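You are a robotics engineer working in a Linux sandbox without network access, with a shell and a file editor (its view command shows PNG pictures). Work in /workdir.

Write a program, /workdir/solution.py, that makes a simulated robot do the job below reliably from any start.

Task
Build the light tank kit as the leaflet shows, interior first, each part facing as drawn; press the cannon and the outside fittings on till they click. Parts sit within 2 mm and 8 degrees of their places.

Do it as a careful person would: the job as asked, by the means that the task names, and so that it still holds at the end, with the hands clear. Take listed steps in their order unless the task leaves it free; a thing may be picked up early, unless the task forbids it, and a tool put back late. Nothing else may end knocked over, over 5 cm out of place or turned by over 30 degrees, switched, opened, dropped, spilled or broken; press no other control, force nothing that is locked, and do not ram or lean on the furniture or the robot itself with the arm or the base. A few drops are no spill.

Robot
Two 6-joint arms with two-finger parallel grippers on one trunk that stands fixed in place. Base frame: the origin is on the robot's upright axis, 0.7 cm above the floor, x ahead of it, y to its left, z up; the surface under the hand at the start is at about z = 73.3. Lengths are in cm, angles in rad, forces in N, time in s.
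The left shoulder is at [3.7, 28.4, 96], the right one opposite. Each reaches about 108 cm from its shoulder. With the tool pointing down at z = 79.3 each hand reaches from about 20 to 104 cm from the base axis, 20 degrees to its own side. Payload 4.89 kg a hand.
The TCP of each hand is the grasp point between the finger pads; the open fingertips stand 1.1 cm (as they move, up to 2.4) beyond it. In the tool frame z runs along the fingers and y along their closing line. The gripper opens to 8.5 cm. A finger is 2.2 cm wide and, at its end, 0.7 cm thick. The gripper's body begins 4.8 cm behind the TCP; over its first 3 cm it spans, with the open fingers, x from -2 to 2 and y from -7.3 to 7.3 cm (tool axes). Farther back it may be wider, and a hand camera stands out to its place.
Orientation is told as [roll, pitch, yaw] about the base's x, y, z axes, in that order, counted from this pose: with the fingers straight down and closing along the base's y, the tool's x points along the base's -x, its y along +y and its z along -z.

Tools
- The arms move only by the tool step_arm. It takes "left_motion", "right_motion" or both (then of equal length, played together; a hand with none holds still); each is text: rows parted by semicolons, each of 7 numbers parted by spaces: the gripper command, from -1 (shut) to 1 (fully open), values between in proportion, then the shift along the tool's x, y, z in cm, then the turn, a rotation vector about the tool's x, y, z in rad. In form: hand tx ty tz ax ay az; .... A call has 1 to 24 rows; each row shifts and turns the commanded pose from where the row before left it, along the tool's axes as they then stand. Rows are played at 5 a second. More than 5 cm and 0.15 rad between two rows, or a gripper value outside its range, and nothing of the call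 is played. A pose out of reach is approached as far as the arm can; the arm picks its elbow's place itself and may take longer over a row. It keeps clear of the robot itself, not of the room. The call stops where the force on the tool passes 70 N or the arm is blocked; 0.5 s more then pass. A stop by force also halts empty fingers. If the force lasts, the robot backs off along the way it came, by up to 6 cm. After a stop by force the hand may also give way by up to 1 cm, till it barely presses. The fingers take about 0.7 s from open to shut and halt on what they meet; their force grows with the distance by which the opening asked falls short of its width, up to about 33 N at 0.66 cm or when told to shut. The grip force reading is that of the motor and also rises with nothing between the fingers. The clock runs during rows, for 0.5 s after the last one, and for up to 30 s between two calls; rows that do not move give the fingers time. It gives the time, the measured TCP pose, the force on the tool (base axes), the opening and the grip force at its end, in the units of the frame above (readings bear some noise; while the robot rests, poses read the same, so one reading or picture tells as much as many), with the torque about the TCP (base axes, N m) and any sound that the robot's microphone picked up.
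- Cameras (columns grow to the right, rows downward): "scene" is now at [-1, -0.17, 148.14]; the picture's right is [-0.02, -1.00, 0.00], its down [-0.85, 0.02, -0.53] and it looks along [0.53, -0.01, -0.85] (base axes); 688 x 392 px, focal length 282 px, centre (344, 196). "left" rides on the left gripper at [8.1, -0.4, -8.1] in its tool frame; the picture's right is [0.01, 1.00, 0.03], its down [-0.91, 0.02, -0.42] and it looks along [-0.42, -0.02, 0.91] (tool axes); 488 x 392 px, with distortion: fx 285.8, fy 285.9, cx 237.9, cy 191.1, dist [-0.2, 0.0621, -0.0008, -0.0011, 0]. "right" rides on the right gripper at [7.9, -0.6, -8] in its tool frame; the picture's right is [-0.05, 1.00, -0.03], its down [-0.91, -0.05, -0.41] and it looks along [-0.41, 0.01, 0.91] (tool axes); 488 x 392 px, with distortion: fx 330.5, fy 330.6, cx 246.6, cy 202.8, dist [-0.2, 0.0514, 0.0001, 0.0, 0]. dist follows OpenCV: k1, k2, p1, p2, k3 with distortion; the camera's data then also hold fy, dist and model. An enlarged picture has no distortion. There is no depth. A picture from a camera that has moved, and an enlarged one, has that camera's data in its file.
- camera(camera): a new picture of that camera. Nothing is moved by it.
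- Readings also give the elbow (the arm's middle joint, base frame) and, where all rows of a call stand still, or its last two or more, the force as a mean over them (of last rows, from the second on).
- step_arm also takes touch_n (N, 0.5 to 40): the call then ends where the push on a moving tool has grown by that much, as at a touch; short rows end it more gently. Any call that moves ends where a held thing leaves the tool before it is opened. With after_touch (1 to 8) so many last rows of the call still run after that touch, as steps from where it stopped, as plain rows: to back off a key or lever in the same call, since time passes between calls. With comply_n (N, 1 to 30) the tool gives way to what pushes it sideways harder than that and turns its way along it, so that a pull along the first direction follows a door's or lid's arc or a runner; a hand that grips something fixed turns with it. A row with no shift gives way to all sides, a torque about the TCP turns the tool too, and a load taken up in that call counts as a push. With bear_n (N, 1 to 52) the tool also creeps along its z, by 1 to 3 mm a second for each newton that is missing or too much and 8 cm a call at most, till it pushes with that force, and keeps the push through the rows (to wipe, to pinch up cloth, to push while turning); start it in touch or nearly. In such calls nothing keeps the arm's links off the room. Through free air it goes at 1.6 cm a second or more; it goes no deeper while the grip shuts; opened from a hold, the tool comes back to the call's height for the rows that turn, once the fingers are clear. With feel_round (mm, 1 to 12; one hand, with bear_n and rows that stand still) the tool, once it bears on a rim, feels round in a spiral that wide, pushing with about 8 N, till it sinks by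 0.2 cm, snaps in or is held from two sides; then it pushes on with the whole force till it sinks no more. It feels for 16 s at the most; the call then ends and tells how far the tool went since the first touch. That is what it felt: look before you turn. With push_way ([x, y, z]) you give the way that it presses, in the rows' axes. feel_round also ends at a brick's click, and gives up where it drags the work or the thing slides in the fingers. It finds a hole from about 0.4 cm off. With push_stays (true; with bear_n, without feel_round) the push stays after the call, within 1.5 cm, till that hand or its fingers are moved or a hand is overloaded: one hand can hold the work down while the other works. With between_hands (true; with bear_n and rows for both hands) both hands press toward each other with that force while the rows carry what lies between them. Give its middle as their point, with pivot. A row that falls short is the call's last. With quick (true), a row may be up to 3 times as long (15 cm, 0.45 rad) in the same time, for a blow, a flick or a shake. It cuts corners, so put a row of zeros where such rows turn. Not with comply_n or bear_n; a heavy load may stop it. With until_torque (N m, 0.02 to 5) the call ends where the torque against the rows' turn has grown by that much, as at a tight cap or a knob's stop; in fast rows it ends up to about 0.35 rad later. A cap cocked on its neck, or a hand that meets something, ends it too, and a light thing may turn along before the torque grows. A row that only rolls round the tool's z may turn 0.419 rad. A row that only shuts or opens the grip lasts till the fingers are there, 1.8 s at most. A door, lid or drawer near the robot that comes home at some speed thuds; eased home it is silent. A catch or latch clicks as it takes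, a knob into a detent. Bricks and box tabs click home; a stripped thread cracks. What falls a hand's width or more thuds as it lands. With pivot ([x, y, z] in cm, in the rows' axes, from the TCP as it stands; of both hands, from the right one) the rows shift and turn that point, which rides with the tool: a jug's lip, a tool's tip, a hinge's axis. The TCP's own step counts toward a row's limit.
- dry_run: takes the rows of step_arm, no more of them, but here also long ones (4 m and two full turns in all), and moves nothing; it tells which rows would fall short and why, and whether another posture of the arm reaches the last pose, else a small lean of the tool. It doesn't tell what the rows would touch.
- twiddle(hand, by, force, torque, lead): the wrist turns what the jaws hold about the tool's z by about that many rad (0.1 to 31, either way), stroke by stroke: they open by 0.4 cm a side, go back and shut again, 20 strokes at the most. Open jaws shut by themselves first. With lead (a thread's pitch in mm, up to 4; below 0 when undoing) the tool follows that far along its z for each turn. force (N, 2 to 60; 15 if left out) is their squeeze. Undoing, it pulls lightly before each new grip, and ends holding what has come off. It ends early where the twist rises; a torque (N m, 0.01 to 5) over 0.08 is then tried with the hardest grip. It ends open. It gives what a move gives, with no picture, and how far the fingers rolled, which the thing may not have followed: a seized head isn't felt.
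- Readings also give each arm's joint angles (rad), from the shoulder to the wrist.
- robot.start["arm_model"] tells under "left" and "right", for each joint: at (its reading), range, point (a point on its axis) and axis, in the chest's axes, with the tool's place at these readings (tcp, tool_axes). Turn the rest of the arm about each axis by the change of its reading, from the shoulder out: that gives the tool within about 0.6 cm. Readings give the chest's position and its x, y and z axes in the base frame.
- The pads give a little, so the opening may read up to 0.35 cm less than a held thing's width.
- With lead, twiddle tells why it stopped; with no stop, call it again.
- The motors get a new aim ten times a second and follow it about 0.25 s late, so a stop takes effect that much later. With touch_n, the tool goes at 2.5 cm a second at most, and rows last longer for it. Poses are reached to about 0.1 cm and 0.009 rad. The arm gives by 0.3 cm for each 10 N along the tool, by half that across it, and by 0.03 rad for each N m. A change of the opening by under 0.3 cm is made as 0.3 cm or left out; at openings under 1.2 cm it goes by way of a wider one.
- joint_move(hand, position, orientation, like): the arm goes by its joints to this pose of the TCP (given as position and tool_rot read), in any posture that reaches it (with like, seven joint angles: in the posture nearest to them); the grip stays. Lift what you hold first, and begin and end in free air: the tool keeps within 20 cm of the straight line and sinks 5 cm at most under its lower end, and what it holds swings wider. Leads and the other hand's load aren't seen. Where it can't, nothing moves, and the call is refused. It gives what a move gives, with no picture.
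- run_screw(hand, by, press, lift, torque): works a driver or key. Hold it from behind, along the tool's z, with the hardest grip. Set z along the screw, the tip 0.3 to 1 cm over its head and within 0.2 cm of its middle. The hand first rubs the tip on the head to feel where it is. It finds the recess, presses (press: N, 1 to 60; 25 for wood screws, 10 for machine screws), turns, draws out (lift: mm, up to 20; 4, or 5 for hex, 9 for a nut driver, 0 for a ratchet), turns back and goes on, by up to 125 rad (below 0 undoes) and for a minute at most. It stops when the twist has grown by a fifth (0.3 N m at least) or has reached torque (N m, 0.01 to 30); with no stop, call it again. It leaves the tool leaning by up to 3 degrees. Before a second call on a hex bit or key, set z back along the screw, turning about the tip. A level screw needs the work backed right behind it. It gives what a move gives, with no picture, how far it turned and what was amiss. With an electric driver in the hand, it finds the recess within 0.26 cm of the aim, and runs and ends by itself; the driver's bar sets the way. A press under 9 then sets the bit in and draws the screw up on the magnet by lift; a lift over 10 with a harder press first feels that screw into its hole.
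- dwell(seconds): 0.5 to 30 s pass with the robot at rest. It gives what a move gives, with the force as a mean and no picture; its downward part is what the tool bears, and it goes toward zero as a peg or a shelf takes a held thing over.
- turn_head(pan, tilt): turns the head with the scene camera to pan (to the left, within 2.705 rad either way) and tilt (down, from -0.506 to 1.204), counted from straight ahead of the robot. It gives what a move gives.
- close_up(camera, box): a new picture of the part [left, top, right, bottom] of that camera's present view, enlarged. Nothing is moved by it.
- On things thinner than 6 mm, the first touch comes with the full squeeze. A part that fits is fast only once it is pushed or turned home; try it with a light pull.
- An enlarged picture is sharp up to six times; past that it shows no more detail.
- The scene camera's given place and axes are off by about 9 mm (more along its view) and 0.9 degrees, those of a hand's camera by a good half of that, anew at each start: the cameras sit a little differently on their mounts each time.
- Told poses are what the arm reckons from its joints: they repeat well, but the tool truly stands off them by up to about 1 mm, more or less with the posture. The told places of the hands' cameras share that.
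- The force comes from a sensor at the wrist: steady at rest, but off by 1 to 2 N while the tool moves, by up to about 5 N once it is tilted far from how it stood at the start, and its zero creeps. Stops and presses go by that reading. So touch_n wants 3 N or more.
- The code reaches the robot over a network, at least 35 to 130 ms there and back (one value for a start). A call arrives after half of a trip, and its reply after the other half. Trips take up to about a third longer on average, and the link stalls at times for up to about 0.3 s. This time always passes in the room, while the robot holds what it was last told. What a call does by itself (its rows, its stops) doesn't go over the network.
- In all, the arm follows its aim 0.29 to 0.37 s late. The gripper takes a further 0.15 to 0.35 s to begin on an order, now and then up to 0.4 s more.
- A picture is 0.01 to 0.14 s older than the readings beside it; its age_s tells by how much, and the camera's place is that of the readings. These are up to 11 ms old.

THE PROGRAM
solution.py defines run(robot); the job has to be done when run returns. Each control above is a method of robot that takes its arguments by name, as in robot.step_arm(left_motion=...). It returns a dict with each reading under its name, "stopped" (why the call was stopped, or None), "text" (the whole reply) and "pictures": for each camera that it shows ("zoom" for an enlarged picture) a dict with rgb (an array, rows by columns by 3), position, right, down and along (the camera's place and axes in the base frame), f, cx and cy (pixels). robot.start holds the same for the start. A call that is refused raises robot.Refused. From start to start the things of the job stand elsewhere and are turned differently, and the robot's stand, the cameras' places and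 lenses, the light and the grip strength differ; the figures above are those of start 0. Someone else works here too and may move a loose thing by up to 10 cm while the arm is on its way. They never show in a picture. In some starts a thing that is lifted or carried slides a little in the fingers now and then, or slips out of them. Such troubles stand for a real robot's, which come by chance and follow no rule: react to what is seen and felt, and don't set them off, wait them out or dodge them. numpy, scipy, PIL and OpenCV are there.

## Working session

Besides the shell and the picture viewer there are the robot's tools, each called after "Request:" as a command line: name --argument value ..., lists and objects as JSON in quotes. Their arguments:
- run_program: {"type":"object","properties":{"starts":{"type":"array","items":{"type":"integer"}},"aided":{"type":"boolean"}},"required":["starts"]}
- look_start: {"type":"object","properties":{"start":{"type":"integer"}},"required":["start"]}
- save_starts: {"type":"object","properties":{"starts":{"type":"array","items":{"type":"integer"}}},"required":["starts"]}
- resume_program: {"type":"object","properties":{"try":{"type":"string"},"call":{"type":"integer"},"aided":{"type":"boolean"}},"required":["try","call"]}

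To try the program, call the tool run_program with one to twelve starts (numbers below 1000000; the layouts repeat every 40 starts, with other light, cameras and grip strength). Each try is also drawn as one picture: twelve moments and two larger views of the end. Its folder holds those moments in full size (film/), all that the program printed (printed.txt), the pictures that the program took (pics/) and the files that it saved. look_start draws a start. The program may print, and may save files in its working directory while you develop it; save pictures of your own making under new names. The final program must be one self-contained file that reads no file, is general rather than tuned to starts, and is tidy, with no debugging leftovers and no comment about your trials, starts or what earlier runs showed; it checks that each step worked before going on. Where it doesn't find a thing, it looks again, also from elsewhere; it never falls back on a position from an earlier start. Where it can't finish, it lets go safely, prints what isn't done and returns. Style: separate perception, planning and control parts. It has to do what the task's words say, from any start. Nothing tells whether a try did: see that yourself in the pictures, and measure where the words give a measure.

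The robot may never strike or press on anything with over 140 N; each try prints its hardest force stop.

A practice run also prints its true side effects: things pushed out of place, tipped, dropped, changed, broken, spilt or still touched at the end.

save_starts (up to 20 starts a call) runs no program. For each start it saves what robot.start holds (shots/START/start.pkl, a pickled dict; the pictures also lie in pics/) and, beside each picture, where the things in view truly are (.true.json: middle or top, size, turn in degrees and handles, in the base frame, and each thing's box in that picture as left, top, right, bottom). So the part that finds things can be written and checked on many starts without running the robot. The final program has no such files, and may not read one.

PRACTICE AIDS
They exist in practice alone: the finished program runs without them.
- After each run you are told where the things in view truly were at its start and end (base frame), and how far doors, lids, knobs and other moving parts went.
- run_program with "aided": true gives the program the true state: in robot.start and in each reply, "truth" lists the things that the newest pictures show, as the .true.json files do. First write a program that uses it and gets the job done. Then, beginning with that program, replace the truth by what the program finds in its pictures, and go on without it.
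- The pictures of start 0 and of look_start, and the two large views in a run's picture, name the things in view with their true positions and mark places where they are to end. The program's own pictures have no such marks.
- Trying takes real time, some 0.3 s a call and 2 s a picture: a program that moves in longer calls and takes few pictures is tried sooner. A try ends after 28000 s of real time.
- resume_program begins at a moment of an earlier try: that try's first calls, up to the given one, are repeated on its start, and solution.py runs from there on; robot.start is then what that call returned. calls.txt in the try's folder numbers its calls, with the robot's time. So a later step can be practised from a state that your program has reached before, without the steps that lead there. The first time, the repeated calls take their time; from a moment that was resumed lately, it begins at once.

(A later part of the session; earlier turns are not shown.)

```bash
cd /workdir/dev && cat src/l_job.py
```

```text
# ======================================================================================
# The job
# ======================================================================================

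class Builder:
    """Looks the work place over and builds the parts in, one after the other."""

    TRIES = 12   # for each part, moves to a better place included
    HARDEST = 54    # the hardest press, in N
    NUDGES = ((0, 0), (0, 0), (0.16, 0), (-0.16, 0), (0, 0.16), (0, -0.16))

    def __init__(self, robot):
        self.arms = {side: Arm(robot, side) for side in OUTWARD}
        self.eyes = Eyes(robot, self.arms)
        self.world, self.rests = None, {}

    def build(self):
        self.get_bearings()
        self.take_stock()
        for part in self.world.parts:
            self.build_in(part)
        self.withdraw()

    def get_bearings(self):
        for _ in range(3):
            try:
                self.survey()
                self.calibrate_cameras()
                return self.calibrate_fingers()
            except Setback as setback:
                print(f'hull: {setback}')
        raise Setback('the hull could not be measured')

    def build_in(self, part):
        upset = False
        for _ in range(self.TRIES):
            try:
                if upset:
                    self.empty_hands()
                    self.take_stock()
                upset = False
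                self.move_once(part)
            except Setback as setback:
                print(f'{part.kind.name}: {setback}')
                upset = True
            if part.built_in:
                return
        raise Setback(f'the {part.kind.name} could not be built in')

    def move_once(self, part):
        """Brings the part to its seat or to a better place, or clears a neighbour out of its way."""
        self.find(part)
        if not part.kind.clicks and sits(part.body, part, self.world):
            return self.world.build_in(part)
        move = next_move(part, self.world, self.hindrances())
        if move and move.part is not part:
            self.find(move.part)
            move = part.body and next_move(part, self.world, self.hindrances())
        if not move:
            raise Setback('there is no way to take it')
        arm = self.take_turn(move.side)
        if isinstance(move, Drag):
            return self.drag(arm, move)
        self.pick_up(arm, move)
        if move.seats:
            self.seat(arm, move)
        else:
            self.set_down(arm, move)

    def empty_hands(self):
        for arm in self.arms.values():
            if arm.part:
                carry = CarryPlanner(arm.part, self.world, self.hindrances(), arm.side, arm.grasp).to_any_place()
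                if not carry:
                    raise Setback(f'there is no place to put the {arm.part.kind.name} down')
                self.set_down(self.take_turn(arm.side), carry)

    def withdraw(self):
        self.empty_hands()
        self.send_arms(self.rests)

    # ---- Moving about ----

    def other(self, side):
        return next(arm for arm in self.arms.values() if arm.side != side)

    def choose_rests(self, away_from):
        self.rests = {side: resting_pose(side, self.world, away_from) for side in self.arms}

    def hindrances(self):
        """For each arm, the other one at its rest."""
        idle = {side: self.other(side).side for side in self.arms}
        return {side: arm_bodies(idle[side], self.rests[idle[side]], WIDEST) for side in self.arms}

    def travel(self, arm, goal, opening=None):
        if opening and abs(opening - arm.asked_opening) > 0.01:
            arm.asked_opening = opening
        elif np.abs(apply(arm.tool, arm.outline) - apply(goal, arm.outline)).max() < 0.2:
            return
        tools = route(arm.side, arm.tool, goal, arm.outline, self.world, self.other(arm.side).bodies, bool(arm.part))
        if not tools:
            raise Setback(f'the {arm.side} arm has no clear way')
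        arrived = arm.follow(tools)
        if arm.part:
            arm.check_grip()
        if not arrived:
            arm.rise(2.0)
            raise Setback(f'the {arm.side} arm was stopped on its way')
        if np.linalg.norm((arm.tool - goal)[:3, 3]) > 1.5:
            self.world.snags.append(elbow_body(arm.side, goal))
            raise Setback(f'the {arm.side} arm has fallen short')

    def send_arms(self, goals):
        for arm in sorted(self.arms.values(), key=lambda arm: arm.tool[2, 3]):
            self.travel(arm, goals[arm.side])

    def take_turn(self, side):
        """Gives an arm the room to work."""
        idle = self.other(side)
        self.travel(idle, self.rests[idle.side])
        return self.arms[side]

    # ---- Looking ----

    def survey(self):
        """Finds the hull, the leaflet, the board and the table, roughly."""
        for arm in self.arms.values():
            arm.rise(max(HIGHEST - arm.tool[2, 3], 0.1))
        for spot in (None, (60, 0), (55, 30), (55, -30)):
            if spot:
                self.eyes.turn_head_to(np.array([*spot, TABLE_HEIGHT]))
            view = self.eyes.from_head()
            if hull := sight_hull(view):
                view.green = self.eyes.greens['scene'] = green_of(hull, [view])
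                self.world = sight_room(view, hull)
                self.choose_rests(hull.middle)
                self.eyes.turn_head_to(hull.middle)
                return
        raise Setback('the hull is nowhere to be seen')

    def clear_the_view(self):
        eye = self.eyes.lenses['scene']['position']
        self.send_arms({side: unhiding_pose(side, self.world, eye) for side in self.arms})

    def calibrate_cameras(self):
        """Learns the hull's pose, the kit's size and how the cameras sit, from views of the hull."""
        hull, views = self.world.tank, []
        for side in self.arms:
            arm = self.take_turn(side)
            for tool in calibration_viewpoints(side, self.world, self.hindrances()):
                self.travel(arm, tool)
                views.append((side, self.eyes.from_hand(arm, hull.middle, hull.shape.radius + 2)))
        self.clear_the_view()
        views.append(('scene', self.eyes.panorama(hull.points)))
        measures = measure_hull(views, hull)
        if not measures:
            raise Setback('its views do not agree')
        hull, size, self.eyes.errors = measures
        self.eyes.greens = {camera: green_of(hull, [view for name, view in views if name == camera])
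                            for camera in self.eyes.errors}
        self.world = sight_room(self.eyes.from_head(), hull)
        self.world.parts = kit_parts(size)

    def calibrate_fingers(self, opening=4.5):
        """Learns how far each hand's fingertips stand from its camera, by touching a fender."""
        for side in self.arms:
            tool = feeling_pose(side, self.world, self.hindrances(), opening)
            if tool is None:
                continue
            arm = self.take_turn(side)
            self.travel(arm, shift(3 * Z) @ tool, opening)
            if not still_there(self.world.tank, self.eyes.from_hand(arm, tool[:3, 3], 8.0), []):
                raise Setback('it has moved')
            if not arm.creep(shift(0.8 * Z) @ tool) or arm.creep(shift(-0.8 * Z) @ tool, stride=0.1, touch=4.0):
                raise Setback('it is not felt where it is seen')
            arm.rest_lightly()
            arm.tip_error = arm.tip_error @ shift(Z * (arm.tool - tool)[2, 3])
            arm.rise(3.0)

    def take_stock(self):
        """Looks with the head where the tank and all loose parts are."""
        world = self.world
        self.clear_the_view()
        view = self.eyes.panorama(work_area(world, 3.0))
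        tank = sight_tank(view, world.tank, 14, FLAT).body
        if np.abs(tank.points - world.tank.points).max() > 0.4:
            world.tank = tank
        world.board = trimmed(world.board, view, world.things())
        held = [arm.part for arm in self.arms.values()]
        parts = [part for part in world.parts if not part.built_in and part not in held]
        self.note(sight_parts([view], table_patches(view, world), parts, world))

    def note(self, sightings):
        """Takes sightings of parts over; a faint one doesn't oust what is known."""
        moved = [part for part, seen in sightings.items() if not part.body or seen.likeness > 0.4]
        for part in moved:
            part.body = sightings[part].body
        for part in self.world.parts:
            if part.body and part not in moved and any(overlap(part.body, other.body) for other in moved):
                part.body = None

    def look_closely(self, target, radius, looks):
        """Two views of a body and what lies round it, from a hand; the place is added to the looks."""
        tools = {side: arm.tool for side, arm in self.arms.items()}
        viewpoints = stereo_viewpoints(target, self.world, self.hindrances(), tools, looks)
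        if not viewpoints:
            return []
        arm, views = self.take_turn(viewpoints[0]), []
        for tool in viewpoints[1]:
            self.travel(arm, tool, WIDEST)
            views.append(self.eyes.from_hand(arm, target.middle, radius))
        looks.append((views[0].eye + views[1].eye) / 2)
        return views

    def inspect(self, part, target, radius, likely=True):
        """Looks for a part round a body, and measures its neighbours; tells whether it is there.

        A part that isn't plainly upright is looked at from another side too. Where it is likely
        to be, it is sought in any pose.
        """
        world, views = self.world, []
        self.choose_rests(target.middle)
        parts = [part] + [other for other in world.parts if other is not part and not other.built_in
                          and (not other.body or np.linalg.norm(other.body.middle - target.middle) < radius)]
        for _ in range(2):
            views += self.look_closely(target, radius, part.looks)
            patches = [Patch(view, target.middle, (radius, radius), PART_STEP) for view in views]
            sightings = sight_parts(views, patches, parts, world)
            seen = sightings.get(part, NOTHING)
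            if seen.likeness > 0.45 and seen.body.upright or seen.likeness < 0.3 and not likely:
                break
        if views and seen.likeness < 0.45 and (likely or seen.body or world.tank.is_near(target.middle, 6)):
            sightings[part] = best([seen, sight_stray(views, part, target.middle, radius, world)])
        part.body = None
        self.note({other: seen for other, seen in sightings.items() if seen.likeness > 0.3})
        if part.body and part.kind.rivets and part.body.upright:
            part.body = faced_by_rivets(part, views)
        return part.body is not None

    def find(self, part):
        """Measures where a part lies; if it isn't where it was, it is searched for."""
        def is_round(spot, likely):
            spot = np.r_[spot[:2], self.world.level]
            return self.inspect(part, Body(part.shape, shift(spot)), 11.0, likely) and is_there()

        def is_there():
            supposed = part.body
            if not self.inspect(part, supposed, part.shape.radius + 4.5):
                part.mirages.append(supposed.middle)
            return part.body is not None

        lost_at, part.lost_at = part.lost_at, None
        if part.body and is_there() or lost_at is not None and is_round(lost_at, True):
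            return
        for _ in range(2):
            self.take_stock()
            if part.body and is_there():
                return
        if not any(is_round(spot, False) for spot in search_spots(self.world)):
            raise Setback('it is nowhere to be seen')

    # ---- Handling ----

    def last_look(self, arm, part):
        """Checks from a hand that is about to touch a part that it still lies as it did."""
        view = self.eyes.from_hand(arm, part.body.middle, part.shape.radius + 1)
        part.body = still_there(part.body, view, [self.world.board, *self.world.things(without=part)])
        if not part.body:
            raise Setback('it has moved')

    def drag(self, arm, drag):
        arm.set_fingers(0)
        self.travel(arm, shift(5 * Z) @ drag.tool)
        self.last_look(arm, drag.part)
        if arm.creep(shift(-Z) @ drag.tool, stride=0.3, touch=4.0):
            raise Setback('it is not felt where it is seen')
        arm.wipe(drag.way)
        arm.rise(3.0)
        drag.part.body = drag.part.body.moved(shift(drag.way))

    def pick_up(self, arm, carry):
        part, grasp, world = carry.part, carry.grasp, self.world
        self.travel(arm, approach(part.body.pose @ grasp.hold, 4.5), carry.opening)
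        self.last_look(arm, part)
        tool = part.body.pose @ grasp.hold
        arm.creep(approach(tool, 3.5), tool)
        short = apply(inverse(tool), arm.tool[:3, 3]) * [1, 0, 1]
        if np.linalg.norm(short) < 0.25:
            arm.set_fingers(0)
        if abs(arm.opening - grasp.width) > 0.25:
            world.misgrips.append(tool)
            arm.set_fingers(carry.opening)
            raise Setback('the fingers did not get hold of it')
        arm.part, arm.grasp, arm.clicked = part, Grasp(grasp.hold @ shift(short), grasp.width), False
        part.body = None

    def set_down(self, arm, carry):
        part, tool = arm.part, carry.goal.pose @ arm.grasp.hold
        self.travel(arm, shift(4.5 * Z) @ tool)
        arm.creep(shift(-0.5 * Z) @ tool, stride=0.3, touch=4.0)
        arm.check_grip()
        arm.let_go()
        arm.set_fingers(arm.opening + 0.8)
        part.body = carry.goal
        part.moves += 1

    def sight_load_and_tank(self, arm, point, reaches):
        """Measures in one picture how the part sits in the fingers and where the tank stands."""
        world = self.world
        arm.check_grip()
        view = self.eyes.from_hand(arm, point, 8.0)
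        load = sight_load(view, arm.load, arm.tool, world.tank)
        arm.grasp = Grasp(inverse(load.pose) @ arm.tool, arm.grasp.width)
        tank = fit(world.tank, [view], [load], reaches, LEVEL)
        if sighting(tank, [view], [load]).likeness < 0.25:
            self.take_stock()
            raise Setback('the tank has moved')
        world.tank = tank

    def seat(self, arm, carry):
        """Sets the held part on its pegs, presses it home if it has to click, and checks it."""
        part, world = arm.part, self.world
        seat = inverse(world.tank.pose) @ carry.goal.pose
        hover = hover_offset(part.shape, seat, world.tank.shape)

        def tool_at(offset):
            return world.tank.pose @ shift(offset) @ seat @ arm.grasp.hold

        def height():
            return arm.tool[2, 3] - tool_at(0 * Z)[2, 3]

        def is_on_pegs():
            return arm.clicked or height() < max(0.35 if part.kind.clicks else 0.3, carry.fall + 0.2)

        self.travel(arm, tool_at(Z * (world.tank.shape.high[2] - seat[2, 3] + 1.5)))
        self.sight_load_and_tank(arm, carry.goal.middle, (0.8, 0.4, 0.2, 0.08))
        for nudge in np.array(self.NUDGES) @ [X, Y]:
            arm.creep(tool_at(hover * [1, 1, 0] + Z * max(height() - 1, hover[2])), tool_at(hover))
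            self.sight_load_and_tank(arm, carry.goal.middle, (0.3, 0.15, 0.06))
            arm.creep(tool_at(hover + nudge), tool_at(nudge + 0.8 * Z), tool_at(nudge - 0.8 * Z), stride=0.15)
            arm.check_grip()
            if height() > 1.2:
                raise Setback('it meets something over its seat')
            if not is_on_pegs():
                arm.press_down(18 if part.kind.clicks else 9, depth=height() - 0.2)
                arm.check_grip()
            if is_on_pegs():
                break
            arm.rise(max(hover[2] - height(), 0.3))
        else:
            raise Setback('it does not go onto its pegs')
        if part.kind.clicks:
            arm.press_down(self.HARDEST, depth=0.3)
        arm.let_go()
        arm.rise(6.0)
        seen = sight_seated(self.eyes.from_hand(arm, carry.goal.middle, 7.0), part, world)
        part.body = world.seated(part)
        if (arm.clicked or self.press_on(part)) if part.kind.clicks else sits(seen, part, world):
            world.build_in(part)
        elif seen:
            part.body = seen

    def press_on(self, part):
        """Presses with shut fingers on top of a part that should be on its pegs; tells whether it clicks."""
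        touches = touching_poses(part, part.body.pose[:3, 3], self.world, self.hindrances())
        if not touches:
            return False
        side, tool = touches[0]
        arm = self.take_turn(side)
        arm.clicked = False
        arm.set_fingers(0)
        self.travel(arm, shift(3 * Z) @ tool)
        if arm.creep(shift(Z) @ tool) and not arm.creep(shift(-0.8 * Z) @ tool, stride=0.15):
            arm.press_down(18, depth=(arm.tool - tool)[2, 3] - 0.2)
            if abs(arm.tool - tool)[2, 3] < 0.4:
                arm.press_down(self.HARDEST, depth=0.5)
        arm.rise(4.0)
        return arm.clicked


def run(robot):
    builder = Builder(robot)
    try:
        builder.build()
    except (Setback, robot.Refused) as reason:
        parts = builder.world.parts if builder.world else []
        left = [part.kind.name for part in parts if not part.built_in] if parts else ['all']
        print(f'Stopped: {reason}. Parts not built in: {", ".join(left) or "none"}.')
        if builder.world:
            with suppress(Setback, robot.Refused):
                builder.withdraw()
```

```bash
cd /workdir/dev && cat src/g_finding.py
```

```text
# ======================================================================================
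# Perception: finding things by their outlines and paints
# ======================================================================================

def tints(rgb):
    red, green, blue = np.moveaxis(np.log(np.asarray(rgb) + 8.0), -1, 0)
    return np.stack([red - green, blue - green, green], -1)


def paint_likeness(view, colours, expected, upness=None):
    """How well colours fit the expected paints (0 to 1); upness is the z of their faces' normals."""
    shade = 0.45 if upness is None else np.clip(1 - upness, 0, 1.2)[:, None]
    spread = np.array([0.1, 0.13, 0.65 if upness is None else 0.5]) * (1.6 if view.green is None else 1)
    green = tints([100, 103, 68]) if view.green is None else view.green
    off = tints(colours) - green - expected - shade * np.array([0.05, -0.08, -0.75])
    vividness = np.linalg.norm(np.subtract(expected, PAINTS['grey'])[..., :2], axis=-1, keepdims=True)
    return 1 / (1 + (np.square(off / spread / np.maximum(2.6 * vividness, 1)).sum(-1) / 3) ** 2)


def surface_samples(body, view, others=(), count=16):
    """Colours, paints and upness at a grid of places where the view shows the body."""
    corners = np.clip(view.project(body.points), 0, view.size - 1)
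    pixels = grid(*np.linspace(corners.min(0), corners.max(0), count).T).reshape(-1, 2)
    rays = view.rays(pixels)
    depth, solid, normal = body.cast(view.eye, rays)
    keep = solid >= 0
    keep[keep] = ~view.hidden(view.eye + rays[keep] * depth[keep, None], others)
    paints = np.array(body.shape.paints)[solid[keep]]
    return sample(view.tones, pixels[None])[0, keep], paints, normal[keep] @ body.pose[2, :3]


def paint_share(body, views, others=()):
    """The share of the body's visible surface that has the right colour in the views."""
    likenesses = []
    for view in views:
        colours, paints, upness = surface_samples(body, view, others)
        expected = np.reshape([PAINTS[paint] for paint in paints], (-1, 3))
        likenesses.extend(paint_likeness(view, colours, expected, upness))
    return sum(likenesses) / (len(likenesses) + 2)


def green_of(body, views):
    """The tint of the body's green top faces in the views."""
    samples = [surface_samples(body, view, count=40) for view in views]
    return tints(np.median(np.vstack([colours[(paints == 'green') & (upness > 0.7)]
                                      for colours, paints, upness in samples]), axis=0))


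Sighting = namedtuple('Sighting', 'likeness body')
NOTHING = Sighting(0.0, None)


def sighting(body, views, others=(), gap=4):
    return Sighting(edge_share(body, views, others, gap) * paint_share(body, views, others), body)


def best(sightings):
    return max(sightings, key=lambda seen: seen.likeness, default=NOTHING)


def preferring(usual, unusual):
    """The usual one of two sightings, unless the other is plainly better."""
    return unusual if unusual.likeness > 1.12 * usual.likeness + 0.05 else usual


class Patch:
    """A view laid flat on a level plane round a spot, as maps of its edges and paints.

    The patch's x points away from the camera; extent is how far from the spot it is searched.
    """

    DIRECTIONS, MARGIN, FINE = 8, 25, 3

    def __init__(self, view, spot, extent, step):
        self.view, self.step = view, step
        self.frame = pose(turn(Z * heading(spot - view.eye)), spot)
        self.eye = apply(inverse(self.frame), view.eye)
        self.half = np.ceil(np.divide(extent, step)).astype(int)
        self.places = apply(self.frame, grid(*(np.arange(-n, n + 1) * step for n in self.half)) @ [X, Y])
        self.open = np.ones(self.places.shape[:2], bool)
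        counts = (2 * (self.half + self.MARGIN) + 1) * self.FINE
        flat = grid(*((np.arange(n) - n // 2) * step / self.FINE for n in counts))
        pixels = view.project(spot + flat @ self.frame[:3, :2].T)
        picture, inside = sample(view.tones, pixels), view.shows(pixels)
        coarse = (slice(self.FINE // 2, None, self.FINE),) * 2
        maps = [(edges * inside)[coarse] for edges in self._edge_maps(np.sqrt(picture + 8))]
        maps += [paint_likeness(view, picture[coarse], tint) * inside[coarse] for tint in PAINTS.values()]
        self.windows = np.lib.stride_tricks.sliding_window_view(
            (255 * np.array(maps)).astype(np.uint8), 2 * self.half + 1, axis=(1, 2))

    def narrow(self, table, things):
        """Leaves those places open for the search that are on the table and show none of the things."""
        self.open &= table.is_near(self.places, np.array([0, 0, 20]))
        beyond = 2 * self.places[self.open] - self.view.eye
        self.open[self.open] = ~self.view.hidden(beyond, things)

    def _edge_maps(self, picture):
        by_x, by_y = (cv2.Sobel(picture, -1, k, 1 - k, scale=1 / 8) for k in (0, 1))
        xx, yy, xy = (by_x * by_x).sum(2), (by_y * by_y).sum(2), (by_x * by_y).sum(2)
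        rise = np.sqrt(np.hypot(xx - yy, 2 * xy))
        sharp = np.maximum(rise - 0.6 * cv2.blur(rise, (7, 7)) - np.median(rise), 0)
        strength, doubled = sharp / (sharp + 0.08), np.arctan2(2 * xy, xx - yy)
        for direction in np.arange(self.DIRECTIONS) * np.pi / self.DIRECTIONS:
            edges = strength * np.maximum(np.cos(doubled - np.float32(2 * direction)), 0) ** 2
            yield cv2.GaussianBlur(cv2.dilate(edges, np.ones((3, 3))), (0, 0), 1.0)


class Finder:
    """Slides a shape's outlines, for each way in which it may lie, over patches."""

    def __init__(self, shape, rests, symmetry, step):
        count = int(np.ceil(max(3.5 * shape.radius / step, 20) / 2) * 2)
        headings = [turn(Z * 2 * np.pi * k / count) for k in range(count)]
        self.shape, self.step, self.stencils = shape, step, {}
        self.turns = [(rest, spin @ rotation) for rest, rotation in enumerate(rests)
                      for spin in headings[:count // symmetry if abs(rotation[2, 2]) > 0.99 else count]]

    def _stencil(self, rotation, eye):
        """Where, in a patch's maps, its edges and its paints are when its middle is at the spot."""
        def flat(points):
            return (eye + (points - eye) * eye[2] / (eye[2] - points[:, 2:]))[:, :2]

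        def cells(channels, places):
            return (channels, *np.clip(np.round(places.T / self.step).astype(int) + Patch.MARGIN, 0, 2 * Patch.MARGIN))

        body = Body(self.shape, pose(rotation, -rotation @ self.shape.middle))
        points, tangents, plain = self.shape.outline(apply(inverse(body.pose), eye), self.step, 0.6 * self.step)
        chosen = np.diff(np.floor(np.cumsum(plain ** 2)), prepend=0) > 0
        points, tangents = apply(body.pose, points[chosen]), tangents[chosen] @ rotation.T
        places = flat(points)
        across = heading((flat(points + 0.01 * tangents) - places).T) + np.pi / 2
        directions = np.round(across * Patch.DIRECTIONS / np.pi).astype(int) % Patch.DIRECTIONS
        spots = grid(*np.linspace(places.min(0), places.max(0), 10)[1:-1].T).reshape(-1, 2)
        solid = body.cast(eye, unit(spots @ [X, Y] - eye))[1]
        paints = np.array([Patch.DIRECTIONS + list(PAINTS).index(paint) for paint in self.shape.paints])
        return cells(directions, places), cells(paints[solid[solid >= 0]], spots[solid >= 0])

    def proposals(self, patch, count):
        """The likeliest places of the shape in the patch, roughly."""
        key = round(6 * patch.eye[0] / patch.eye[2]), round(3 * np.log(patch.eye[2]))
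        if key not in self.stencils:
            self.stencils[key] = [self._stencil(rotation, patch.eye) for _, rotation in self.turns]
        found = []
        for (rest, rotation), stencil in zip(self.turns, self.stencils[key]):
            edges, paints = (patch.windows[cells].sum(0, np.float32) / (255 * len(cells[0]) + 1) for cells in stencil)
            scores = edges * paints * patch.open
            place = (np.unravel_index(scores.argmax(), scores.shape) - patch.half) * self.step @ [X, Y]
            found.append((scores.max(), rest, rotation, place))
        chosen = []
        for score, rest, rotation, place in sorted(found, key=lambda item: -item[0]):
            if len(chosen) < count and not any(
                    rest == other[1] and np.trace(rotation @ other[2].T) > 2.5
                    and np.linalg.norm(place - other[3]) < 4 * self.step for other in chosen):
                chosen.append((score, rest, rotation, place))
        return [Sighting(score, Body(self.shape, patch.frame @ pose(rotation, place - rotation @ self.shape.middle)))
                for score, _, rotation, place in chosen]


PART_STEP = 1 / 3


@lru_cache
def part_finder(shape, symmetry):
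    return Finder(shape, resting_turns(shape, symmetry), symmetry, PART_STEP)


def slid_to(body, eye, level):
    """The body moved along the line of sight till its lowest point is at the level."""
    sight = body.middle - eye
    return body.moved(shift(sight * (level - body.bottom) / sight[2]))


def leanings(body, board):
    """The body tipped as it may be with one side on the board and the other on the table."""
    rims = board.shape.planes[0][np.abs(board.shape.planes[0][:, 2]) < 0.5]
    outward = board.pose[:3, :3] @ rims[np.argmax(rims @ inverse(board.pose) @ np.r_[body.middle, 1]), :3]
    slopes = BOARD_THICKNESS / np.ptp(body.points @ outward) / np.array([1.1, 0.7])
    return [body.moved(turned_about(body.middle, np.cross(Z, outward) * slope)) for slope in slopes]


def laid_down(body, view, world, others):
    """The best fit of a body that is slid along the line of sight onto the board or the table."""
    points = slid_to(body, view.eye, world.level - 0.4).points
    levels = set(world.ground(points + 0.5 * unit(points - points.mean(0))))
    tries = [(slid_to(body, view.eye, level), RESTING) for level in levels]
    if len(levels) > 1:
        tries += [(slid_to(tipped, view.eye, min(levels)), LEANING) for tipped in leanings(body, world.board)]
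    return best(part_sighting(fit(start, [view], others, (0.5, 0.3, 0.2, 0.12), slack, 5), [view], others)
                for start, slack in tries)


def stereo_sighting(body, views, world, others, reaches=(0.5, 0.25, 0.1, 0.05)):
    """A body fitted to several views. It is less likely the more it floats or is sunk into something."""
    likeness, body = free = part_sighting(fit(body, views, others, reaches), views, others)
    if likeness > 0.25 and 0.97 < body.pose[2, 2] < 0.9999:
        righted = body.moved(turned_about(body.middle, turn_between(body.pose[:3, 2], Z)))
        likeness, body = preferring(part_sighting(fit(righted, views, others, reaches[-3:], LEVEL), views, others), free)
    firm = Body(body.shape.firm, body.pose)
    unfooted = np.clip(0, *(gap(each.skeleton, [world.table, *others], 1.0) for each in (body, firm)))
    for level in (world.level, world.table.pose[2, 3]):
        if abs(level - body.bottom) < 0.3 and firm.bottom - body.bottom < 0.1:
            body = slid_to(body, np.mean([view.eye for view in views], axis=0), level)
    return Sighting(likeness / (1 + (unfooted / 0.42) ** 4), body)


def part_sighting(body, views, others):
    """A sighting that favours parts that stand upright, the more so the fewer the views."""
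    return Sighting(sighting(body, views, others).likeness * (1 - 0.15 / len(views) ** 2 * (not body.upright)), body)


def flips(body, symmetry):
    """The body turned about each of its axes to where it may look much the same."""
    return [Body(body.shape, body.pose @ turned_about(body.shape.firm.middle, axis * np.pi))
            for axis in (X, Y, Z / symmetry) if body]


def overlap(body, other):
    """Whether two bodies take up much of the same room."""
    return any((a.distance((b.skeleton + b.middle) / 2, 0.1) < 0).mean() > 0.3
               for a, b in ((body, other), (other, body)))


def clash(body, other, views):
    """Whether a body can't be where the views seem to show it, given the other one."""
    return other.is_near(body.middle, 15) and (overlap(body, other) or any(
        all(a.hides(view.eye, b.skeleton).mean() > 0.75 for view in views)
        for a, b in ((body, other), (other, body))))


def sight_parts(views, patches, parts, world):
    """Where the views show the given parts, as a dict of sightings; the plainest are taken first."""
    known = [world.board, world.tank, world.leaflet, *(p.body for p in world.parts if p.body and p not in parts)]
    found = {}
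    for least, count in ((0.62, 6), (0.42, 10), (0.2, 14)):
        sightings = []
        for patch in patches:
            patch.narrow(world.table, known[1:])
        for shape, kind in {part.shape: part.kind for part in parts if part not in found}.items():
            finder = part_finder(shape, kind.symmetry)
            rough = [(*seen, patch.view) for patch in patches if patch.open.any()
                     for seen in finder.proposals(patch, count)]
            rough = sorted(rough, key=lambda item: -item[0])[:count * len(kind.seats)]
            fitted = [laid_down(body, view, world, known) for score, body, view in rough if score > 0.12]
            if len(views) > 1:
                starts = [seen.body for seen in fitted if seen.likeness > 0.15]
                starts += [part.body for part in parts if part.shape is shape and part.body]
                fitted = [stereo_sighting(body, views, world, known) for body in starts]
                fitted += [stereo_sighting(body, views, world, known)
                           for body in flips(best(fitted).body, kind.symmetry)]
            sightings += fitted
        sight_parts.all = sightings if count == 6 else sight_parts.all + sightings  # DEV
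        for seen in sorted(sightings, key=lambda seen: -seen.likeness * seen.body.shape.radius ** 0.3):
            part = next((p for p in parts if p.shape is seen.body.shape and p not in found), None)
            if not part or seen.likeness < least or any(clash(seen.body, other, views) for other in known[1:]):
                continue
            if len(views) > 1 or seen.likeness > 0.5 or not any(seen.body.is_near(spot, 1) for spot in part.mirages):
                found[part] = seen
                known.append(seen.body)
    return found


def sight_stray(views, part, spot, extent, world):
    """The best sighting of a part that may lie any way up near a spot, also on or in the tank."""
    step, known = max(PART_STEP, part.shape.radius / 8), [world.board, *world.things(without=part)]
    finder, rough = Finder(part.shape, any_turns(part.kind.symmetry), part.kind.symmetry, step), []
    for view, height in itertools.product(views[-2:], np.arange(1, world.tank.shape.high[2] + 3, 2.5)):
        patch = Patch(view, np.r_[spot[:2], world.level + height], (extent, extent), step)
        room = world.tank.distance(patch.places.reshape(-1, 3), 3.0).reshape(patch.open.shape)
        patch.open = (room > -0.5) & ((room < 3.0) | (height < 2))
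        patch.narrow(world.table, known[2:])
        rough += [(*seen, view) for seen in finder.proposals(patch, 10)] if patch.open.any() else []
    fitted = [sighting(fit(body, [view], known, (0.6, 0.4, 0.25, 0.12), TUMBLED), [view], known)
              for _, body, view in rough]
    sight_stray.seen = rough, fitted  # DEV

    def best_apart(bodies):
        sightings = (stereo_sighting(body, views, world, known, (0.8, 0.5, 0.25, 0.1, 0.05)) for body in bodies)
        return best(seen for seen in sightings if not any(overlap(seen.body, other) for other in known[1:]))

    seen = best_apart(seen.body for seen in sorted(fitted, key=lambda seen: -seen.likeness)[:20])
    return best([seen, best_apart(flips(seen.body, part.kind.symmetry))])


def faced_by_rivets(part, views):
    """A deck's body, turned the way that its rivets show; None if they don't show."""
    rivets = (grid(np.linspace(*part.kind.rivets, 5), (-4.42, 4.42)).reshape(-1, 1, 2) @ [X, Y] + 1.82 * Z) * part.size
    around = grid(np.linspace(-0.2, 0.2, 9), np.linspace(-0.08, 0.08, 3)).reshape(-1, 2) @ [X, Y]

    def contrast(body):
        pixels = [view.project(apply(body.pose, rivets + around)) for view in views]
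        shades = np.array([tints(sample(view.tones, places))[..., 2].reshape(-1, 9, 3)
                           for view, places in zip(views, pixels)])
        plain = np.linspace(shades[:, :, 0], shades[:, :, -1], 9, axis=2)
        return np.linalg.norm(np.median(shades - plain, axis=1))

    worse, better = sorted((part.body, Body(part.shape, part.body.pose @ pose(turn(Z * np.pi)))), key=contrast)
    return better if contrast(better) > 2 * contrast(worse) else None


def still_there(body, view, others):
    """The body as one view shows it, if it stands where it stood; else None."""
    body = fit(body, [view], others, (0.25, 0.1, 0.05), STANDING)
    return body if sighting(body, [view], others).likeness > 0.2 else None


def sight_load(view, load, tool, tank):
    """A held part as the hand's camera shows it: as it was taken, or slid down in the fingers."""
    expected = EdgeMatch(load, view, 0.06, [tank], 4).plain.sum()

    def fitted(motion, reaches, slack):
        body = fit(load.moved(motion), [view], [tank], reaches, slack, 4, tool[:3, :3])
        match = EdgeMatch(body, view, 0.06, [tank], 4)
        return Sighting(match.found() @ match.plain / (max(match.plain.sum(), expected) + 3), body)

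    likeness, body = fitted(np.eye(4), (0.15, 0.08, 0.05), HELD)
    firm = Sighting(likeness * np.exp(-4 * np.square((body.middle - load.middle) @ tool[:3, 0])), body)
    slides = [fitted(shift(-Z * drop), (0.3, 0.15, 0.08, 0.05), SLIDING) for drop in (0.3, 0.7, 1.1, 1.5)]
    slid = best(seen for seen in slides if seen.body.middle[2] < load.middle[2] - 0.17)
    sight_load.seen = [firm] + [slid] * (preferring(firm, slid) is slid)  # DEV
    return preferring(firm, slid).body


def sight_seated(view, part, world):
    """A part at or near its seat as one view shows it, or None; the tank's pose is brought up to date."""
    world.tank = fit(world.tank, [view], [world.seated(part)], (0.4, 0.2, 0.08), LEVEL)
    seated, askew = (sighting(fit(world.seated(part), [view], [world.tank], reaches, slack, 4), [view], [world.tank])
                     for reaches, slack in (((0.15, 0.08, 0.05), STANDING), ((0.6, 0.4, 0.2, 0.1, 0.05), FREE)))
    likeness, body = preferring(seated, askew)
    sight_seated.seen = seated, askew  # DEV
    return body if likeness > 0.2 else None


def sits(body, part, world):
    """Whether a body is within 2 mm and 8 degrees of a part's seat, in any turn that looks the same."""
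    offs = [inverse(seated.pose) @ body.pose for seated in world.seatings(part)] if body else []
    return any(np.linalg.norm(off[:3, 3] * [1, 1, 0.7]) < 0.2 and np.linalg.norm(turn_vector(off)) < np.radians(8)
               for off in offs)
```

```bash
cd /workdir/dev && cat src/k_control.py && cat x_tap.py && cat src/d_kit.py
```

```text
# ======================================================================================
# Control: the arms and the cameras
# ======================================================================================

class Setback(Exception):
    """A step didn't work; the job may go on after a fresh look."""


class Arm:
    """One arm: its moves, its fingers and the part that they hold."""

    STILL = np.zeros(6)

    def __init__(self, robot, side):
        self.robot, self.side, self.reading = robot, side, robot.start
        self.asked_opening = WIDEST
        self.tip_error = np.eye(4)    # where the fingers truly are, from where they are told to be
        self.part = self.grasp = None
        self.clicked = False          # whether the part that it handled last is clicked home

    @property
    def tool(self):
        rotation = Rotation.from_euler('xyz', self.reading[f'{self.side}_tool_rot']).as_matrix()
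        return pose(rotation @ DOWN, self.reading[f'{self.side}_position']) @ self.tip_error

    @property
    def downward(self):
        return (-self.tool[2, :3]).tolist()

    @property
    def force(self):
        return np.array(self.reading[f'{self.side}_contact_force'])

    @property
    def opening(self):
        return float(np.clip(self.reading[f'{self.side}_opening'], 0, WIDEST))

    @property
    def load(self):
        return Body(self.part.shape, self.tool @ inverse(self.grasp.hold))

    @property
    def bodies(self):
        return arm_bodies(self.side, self.tool, self.opening)

    @property
    def outline(self):
        """Points of the fingers and their load, in the tool's frame."""
        points = gripper_points(round(self.opening, 1), round(self.asked_opening, 1))
        return np.vstack([points, apply(inverse(self.grasp.hold), self.part.shape.skeleton)]) if self.part else points

    def _play(self, steps, **options):
        """Plays shifts and turns as rows; tells whether they ran to their end."""
        command = 2 * self.asked_opening / WIDEST - 1
        for first in range(0, len(steps), 24):
            rows = '; '.join(' '.join(f'{n:.4f}' for n in (command, *step)) for step in steps[first:first + 24])
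            self.reading = self.robot.step_arm(**{f'{self.side}_motion': rows}, **options)
            for sound in re.findall('snap|click|pop', str(self.reading.get('heard'))):
                self.clicked = sound != 'pop'
            if self.reading['stopped']:
                return False
        return True

    def follow(self, tools, rests=2, **options):
        told = [tool @ inverse(self.tip_error) for tool in (self.tool, *tools)]
        changes = [inverse(before) @ after for before, after in zip(told, told[1:])]
        steps = [np.r_[change[:3, 3], turn_vector(change)] for change in changes]
        return self._play([step for step in steps if np.abs(step).max() > 1e-4] + [self.STILL] * rests, **options)

    def creep(self, *goals, stride=0.5, touch=6.0):
        """Moves straight through the goals till something is touched; tells whether nothing was."""
        return self.follow(glide_through(self.side, [self.tool, *goals], stride), touch_n=touch)

    def rise(self, height):
        self.follow(glide(self.side, self.tool, shift(Z * height) @ self.tool, 1.0))

    def rest_lightly(self):
        """Lets the hand bear with next to no force on what it touches or presses."""
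        self._play([self.STILL] * 5, bear_n=3, push_way=self.downward)

    def wipe(self, way):
        """Moves the hand a way over the table while it bears lightly on what it touches."""
        count = int(np.linalg.norm(way) / 0.5) + 1
        self._play([np.r_[way / count @ self.tool[:3, :3], 0, 0, 0]] * count, bear_n=4, push_way=self.downward)

    def press_down(self, limit, depth):
        """Presses till a click, a force limit or a depth, giving way sideways, and eases off."""
        def push(vector):
            return self._play([np.r_[vector @ self.tool[:3, :3], 0, 0, 0], self.STILL])

        start, given = self.tool, np.zeros(3)
        for _ in range(16):
            if self.clicked or self.force[2] > limit or (start - self.tool)[2, 3] > depth:
                break
            aside = 0.013 * self.force * [1, 1, 0]
            given += aside
            if not push(aside - Z * np.clip((limit - self.force[2]) / 30, 0.1, 0.3)):
                return
        push((self.tool - start)[:3, 3] * [1, 1, 0] - given + Z * self.force[2] / 45)
        self.rest_lightly()

    def set_fingers(self, opening):
        self.asked_opening = min(opening, WIDEST)
        self._play([self.STILL] * 3)

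    def check_grip(self):
        if abs(self.opening - self.grasp.width) > 0.35:
            self.set_fingers(0)
        if self.opening < 0.3:
            self.part.lost_at = self.load.middle
            self.let_go()
            raise Setback('it has slipped from the fingers')
        if abs(self.opening - self.grasp.width) > 0.35:
            self.grasp = Grasp(self.grasp.hold, self.opening)
            raise Setback('it has turned in the fingers')

    def let_go(self):
        self.set_fingers(self.opening + RELEASE)
        self.part = self.grasp = None


class Eyes:
    """The cameras, and what has been learnt about them."""

    ZOOM = 6

    def __init__(self, robot, arms):
        self.robot, self.arms, self.lenses = robot, arms, robot.start['pictures']
        self.mounts = {side: inverse(arm.tool) @ camera_frame(self.lenses[side]) for side, arm in arms.items()}
        self.errors, self.greens = {}, {}

    def _enlarged(self, camera, low, high):
        size = np.array(self.lenses[camera]['rgb'].shape[1::-1])
        low = np.clip(np.floor(low), 0, size - 40).astype(int)
        high = np.clip(np.ceil(high), low + 40, size).astype(int)
        return self.robot.close_up(camera=camera, box=[*low.tolist(), *high.tolist()])['pictures']['zoom']

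    def _view(self, camera, picture):
        blockers = self.arms[camera].bodies[:1] if camera in self.arms else \
            [TRUNK, *(body for arm in self.arms.values() for body in arm.bodies)]
        return View(picture, self.errors.get(camera), blockers, self.greens.get(camera))

    def from_hand(self, arm, point, radius):
        """A view from an arm's camera of what lies within a radius of a point."""
        lens = self.lenses[arm.side]
        local = apply(inverse(arm.tool @ self.mounts[arm.side]), point)
        flat = local[:2] / local[2]
        bent = np.polyval([*lens.get('dist', (0, 0))[1::-1], 1], flat @ flat)
        middle = flat * bent * lens['f'] + (lens['cx'], lens['cy'])
        half = max(radius / local[2] * lens['f'], 33) * np.array([1.24, 1])
        return self._view(arm.side, self._enlarged(arm.side, middle - half, middle + half))

    def turn_head_to(self, point):
        sight = point - self.lenses['scene']['position']
        self.robot.turn_head(pan=float(heading(sight)), tilt=float(np.arctan2(-sight[2], np.hypot(*sight[:2]) + 5)))

    def from_head(self):
        return self._view('scene', self.robot.camera(camera='scene')['pictures']['scene'])

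    def panorama(self, points):
        """The head's view round some points, pieced together from enlarged pictures."""
        picture = self.robot.camera(camera='scene')['pictures']['scene']
        wide = self._view('scene', picture)
        tile, pixels = wide.size // self.ZOOM, wide.project(points)
        low = np.maximum(pixels.min(0) - 10, 0).astype(int)
        high = np.minimum(pixels.max(0) + 10, wide.size).astype(int)
        rgb = cv2.resize(wide.rgb[low[1]:high[1], low[0]:high[0]], None, fx=self.ZOOM, fy=self.ZOOM)
        centre = (wide.centre + 0.5 - low) * self.ZOOM
        for cell in np.unique((pixels[wide.shows(pixels)] - low) // tile, axis=0):
            piece = self._view('scene', self._enlarged('scene', low + cell * tile - 1, low + (cell + 1) * tile + 1))
            factor = wide.focal * self.ZOOM / piece.focal
            placing = np.column_stack([factor * np.eye(2), centre - 0.5 - factor * piece.centre])
            inside = cv2.warpAffine(np.ones(piece.size[::-1], np.float32), placing, rgb.shape[1::-1]) > 0.999
            colours = cv2.warpAffine(piece.rgb, placing, rgb.shape[1::-1])[inside]
            rgb[inside] = colours * rgb[inside].mean(0) / colours.mean(0)
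        return self._view('scene', dict(picture, rgb=rgb, f=wide.focal * self.ZOOM, cx=centre[0], cy=centre[1]))



def run(robot):
    import builtins
    P=builtins.print
    arm=Arm(robot,'right'); arm.asked_opening=0; R=arm.tool[:3,:3]; H=turn(Z*np.radians(-79)); c=np.array([47.34,-13.33,0])
    def log():
        T={t['name']:t for t in robot.close_up(camera='right',box=[200,190,300,270])['truth']}
        P(((arm.tool[:3,3]-c)@H-87.2*Z).round(2),(arm.force@H).round(0),arm.opening,arm.clicked,*[(T[k]['centre'],T[k]['tilt']) for k in ('tank turret','model searchlight') if k in T])
    p=c+H@[.06,.04,0]
    arm.follow([pose(R,p+88.2*Z)]); log(); arm.creep(pose(R,p+88.1*Z),pose(R,p+87.0*Z),stride=.1,touch=4); log()
    for k in range(7):
        arm._play([np.r_[0,0,.2,0,0,0],arm.STILL]); log()
        if arm.clicked: break
# How each paint looks from above, against the kit's green, as logarithms of red over green,
# blue over green and brightness.
PAINTS = {'green': (0, 0, 0), 'black': (0.05, 0.25, -0.55), 'blue': (-0.18, 0.52, 0.03),
          'brass': (0.34, -0.7, 0), 'glass': (0.05, 0.25, 0.5), 'grey': (0.04, 0.32, 0.27),
          'iron': (0.14, 0.26, -0.5), 'leather': (0.35, 0.16, -0.25), 'lining': (0.1, 0.2, 0.25),
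          'primer': (0.51, 0.2, -0.3), 'red': (0.73, 0.19, -0.33), 'rust': (0.4, 0.08, -0.25),
          'steel': (0.07, 0.3, 0.1), 'tan': (0.2, -0.07, 0.35), 'track': (0.07, 0.15, -0.8),
          'orange': (0.48, -0.26, 0), 'paper': (0.05, 0.33, 0.9)}


@dataclass(frozen=True)
class Kind:
    """A kind of part. Its seats are places in the hull's frame, where it faces as the hull does."""
    name: str
    solids: callable
    seats: tuple
    symmetry: int = 1     # in how many turns about its upright axis it looks the same
    clicks: bool = False
    rivets: tuple = ()    # the first and last rivet's x, where only they show which way it faces


# In the leaflet's order of steps.
KINDS = (Kind('gearbox', gearbox_solids, ((8.7, 0, 1.65),), symmetry=2),
         Kind('seat', seat_solids, ((5.5, 0, 1.65),)),
         Kind('shell bin', shell_bin_solids, ((1.5, 0, 1.65),), symmetry=2),
         Kind('engine', engine_solids, ((-3.7, 0, 1.65),), symmetry=2),
         Kind('radiator', radiator_solids, ((-7.3, 0, 1.65),), symmetry=2),
         Kind('fuel cell', fuel_cell_solids, ((-9.3, 0, 1.65),), symmetry=2),
         Kind('nose deck', nose_deck_solids, ((8.3, 0, 4.4),)),
         Kind('turret deck', turret_deck_solids, ((2.4, 0, 4.4),), rivets=(-2.1, 1.7)),
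         Kind('exhaust deck', exhaust_deck_solids, ((-8.55, 0, 4.4),)),
         Kind('grille deck', grille_deck_solids, ((-3.2, 0, 4.4),), rivets=(-1.8, 1.4)),
         Kind('turret', turret_solids, ((2.5, 0, 6.2),)),
         Kind('cannon', cannon_solids, ((6.5, 0, 6.8),), clicks=True),
         Kind('searchlight', searchlight_solids, ((3.65, -1.7, 8.9),), clicks=True),
         Kind('cupola', cupola_solids, ((1.3, 0.9, 8.9),), symmetry=8, clicks=True),
         Kind('hatch', hatch_solids, ((8.8, 2.9, 6.2),), symmetry=12, clicks=True),
         Kind('crate', crate_solids, ((2.4, 5.8, 4.4), (2.4, -5.8, 4.4)), symmetry=2, clicks=True),
         Kind('drum', drum_solids, ((-8.0, 5.8, 4.4), (-8.0, -5.8, 4.4)), symmetry=2, clicks=True))


@dataclass(eq=False)
class Part:
    kind: Kind
    shape: Shape
    size: float           # over its nominal size
    seat: np.ndarray      # its pose in the hull's frame once it is built in
    body: Body = None     # where it lies loose, if that is known
    built_in: bool = False
    moves: int = 0        # how often it has been set down somewhere else
    lost_at: np.ndarray = None                     # where it left the fingers, till it is seen again
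    looks: list = field(default_factory=list)      # from where it has been looked at
    mirages: list = field(default_factory=list)    # where it seemed to be, but wasn't


def kit_parts(size):
    shapes = {kind: Shape(kind.solids()).scaled(size) for kind in KINDS}
    return [Part(kind, shapes[kind], size, shift(np.multiply(seat, size))) for kind in KINDS for seat in kind.seats]


BOARD_THICKNESS = 0.85


@dataclass(eq=False)
class World:
    """What is known of the work place. The table's x points away from the robot."""
    table: Body
    board: Body
    leaflet: Body
    tank: Body            # the hull with all that is built in so far
    parts: list = field(default_factory=list)
    misgrips: list = field(default_factory=list)    # tool poses at which a grasp has failed
    snags: list = field(default_factory=list)       # bodies in places that an elbow could not get to

    @property
    def level(self):
        """The height of the board's top."""
        return self.board.pose[2, 3]

    def loose(self, without=None):
        return [part.body for part in self.parts if part.body and part is not without]

    def things(self, without=None):
        return [self.tank, self.leaflet, *self.loose(without)]

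    def fixtures(self):
        return [surroundings(self.table), TRUNK, NECK]

    def obstacles(self, without=None):
        return [self.table, self.board, *self.fixtures(), *self.snags, *self.things(without)]

    def ground(self, points):
        """The height of the board or the table under each of the points."""
        flat = np.column_stack([points[:, :2], np.full(len(points), self.level - 0.1)])
        return np.where(self.board.distance(flat, 0.1) < 0, self.level, self.table.pose[2, 3])

    def seated(self, part):
        return Body(part.shape, self.tank.pose @ part.seat)

    def seatings(self, part):
        """A part at its seat, in each of the turns in which it looks the same."""
        spins = np.arange(part.kind.symmetry) * 2 * np.pi / part.kind.symmetry
        return [Body(part.shape, self.tank.pose @ part.seat @ pose(turn(Z * spin))) for spin in spins]

    def build_in(self, part):
        solids = self.tank.shape.solids + [solid.moved(part.seat) for solid in part.shape.solids
                                           if solid.points[:, 2].max() > 0.01]
        self.tank = Body(Shape(solids), self.tank.pose)
        part.body, part.built_in = None, True


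@lru_cache
def surroundings(table):
    """What stands round the table: walls behind and to the right, a side table and a strip lamp."""
    (front, right, _), (back, left, _) = table.shape.low, table.shape.high
    return Body(Shape([block('grey', (back, back + 50), 200, (-80, 150)),
                       block('grey', 200, (right - 50, right), (-80, 150)),
                       block('grey', (front + 10, back), (left + 1, left + 80), (-80, 20)),
                       block('grey', (front + 15, back), (right, left), (72, 150))]), table.pose)


def resting_turns(shape, symmetry):
    """The rotations in which a shape is likely to lie, upright first."""
    faces = ConvexHull(shape.points - shape.centre_of_mass).equations
    downs = (Y, Z) if symmetry > 2 else (Y, X, Z) if symmetry == 2 else (Y, -Y, X, -X, Z)
    result = [np.eye(3)]
    for down in downs:
        near = faces[faces[:, :3] @ down > 0.9]
        if len(near) and -near[:, 3].max() < 1.35 * shape.centre_of_mass[2] + 0.3:
            result.append(turn(turn_between(near[near[:, 3].argmax(), :3], -Z)))
    return result


@lru_cache
def stable_turns(shape):
    """The rotations in which a shape can be set down: upright, then the steadiest first."""
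    points = shape.points - shape.centre_of_mass
    faces, margins = ConvexHull(points).equations, {}
    for index, face in enumerate(faces):
        footprint = points[points @ face[:3] + face[3] > -0.02] @ turn(turn_between(face[:3], -Z))[:2].T
        margins[index] = ConvexHull(footprint, qhull_options='QJ').equations[:, 2].max() / face[3]
    downs = [-Z]
    for index in sorted(margins, key=margins.get, reverse=True):
        if margins[index] > 0.065 and (np.array(downs) @ faces[index, :3]).max() < 0.6:
            downs.append(faces[index, :3])
    return [turn(turn_between(down, -Z)) for down in downs]


def any_turns(symmetry, count=70):
    """Rotations that bring directions from all round a shape upright."""
    heights, angles = np.linspace(1, -1, count), np.arange(count) * np.pi * (3 - np.sqrt(5)) % (2 * np.pi)
    return [turn(turn_between(turn(Z * angle) @ [np.sqrt(1 - height ** 2), 0, height], Z))
            for height, angle in zip(heights, angles) if angle < 2 * np.pi / min(symmetry, 4) or height == -1]
```

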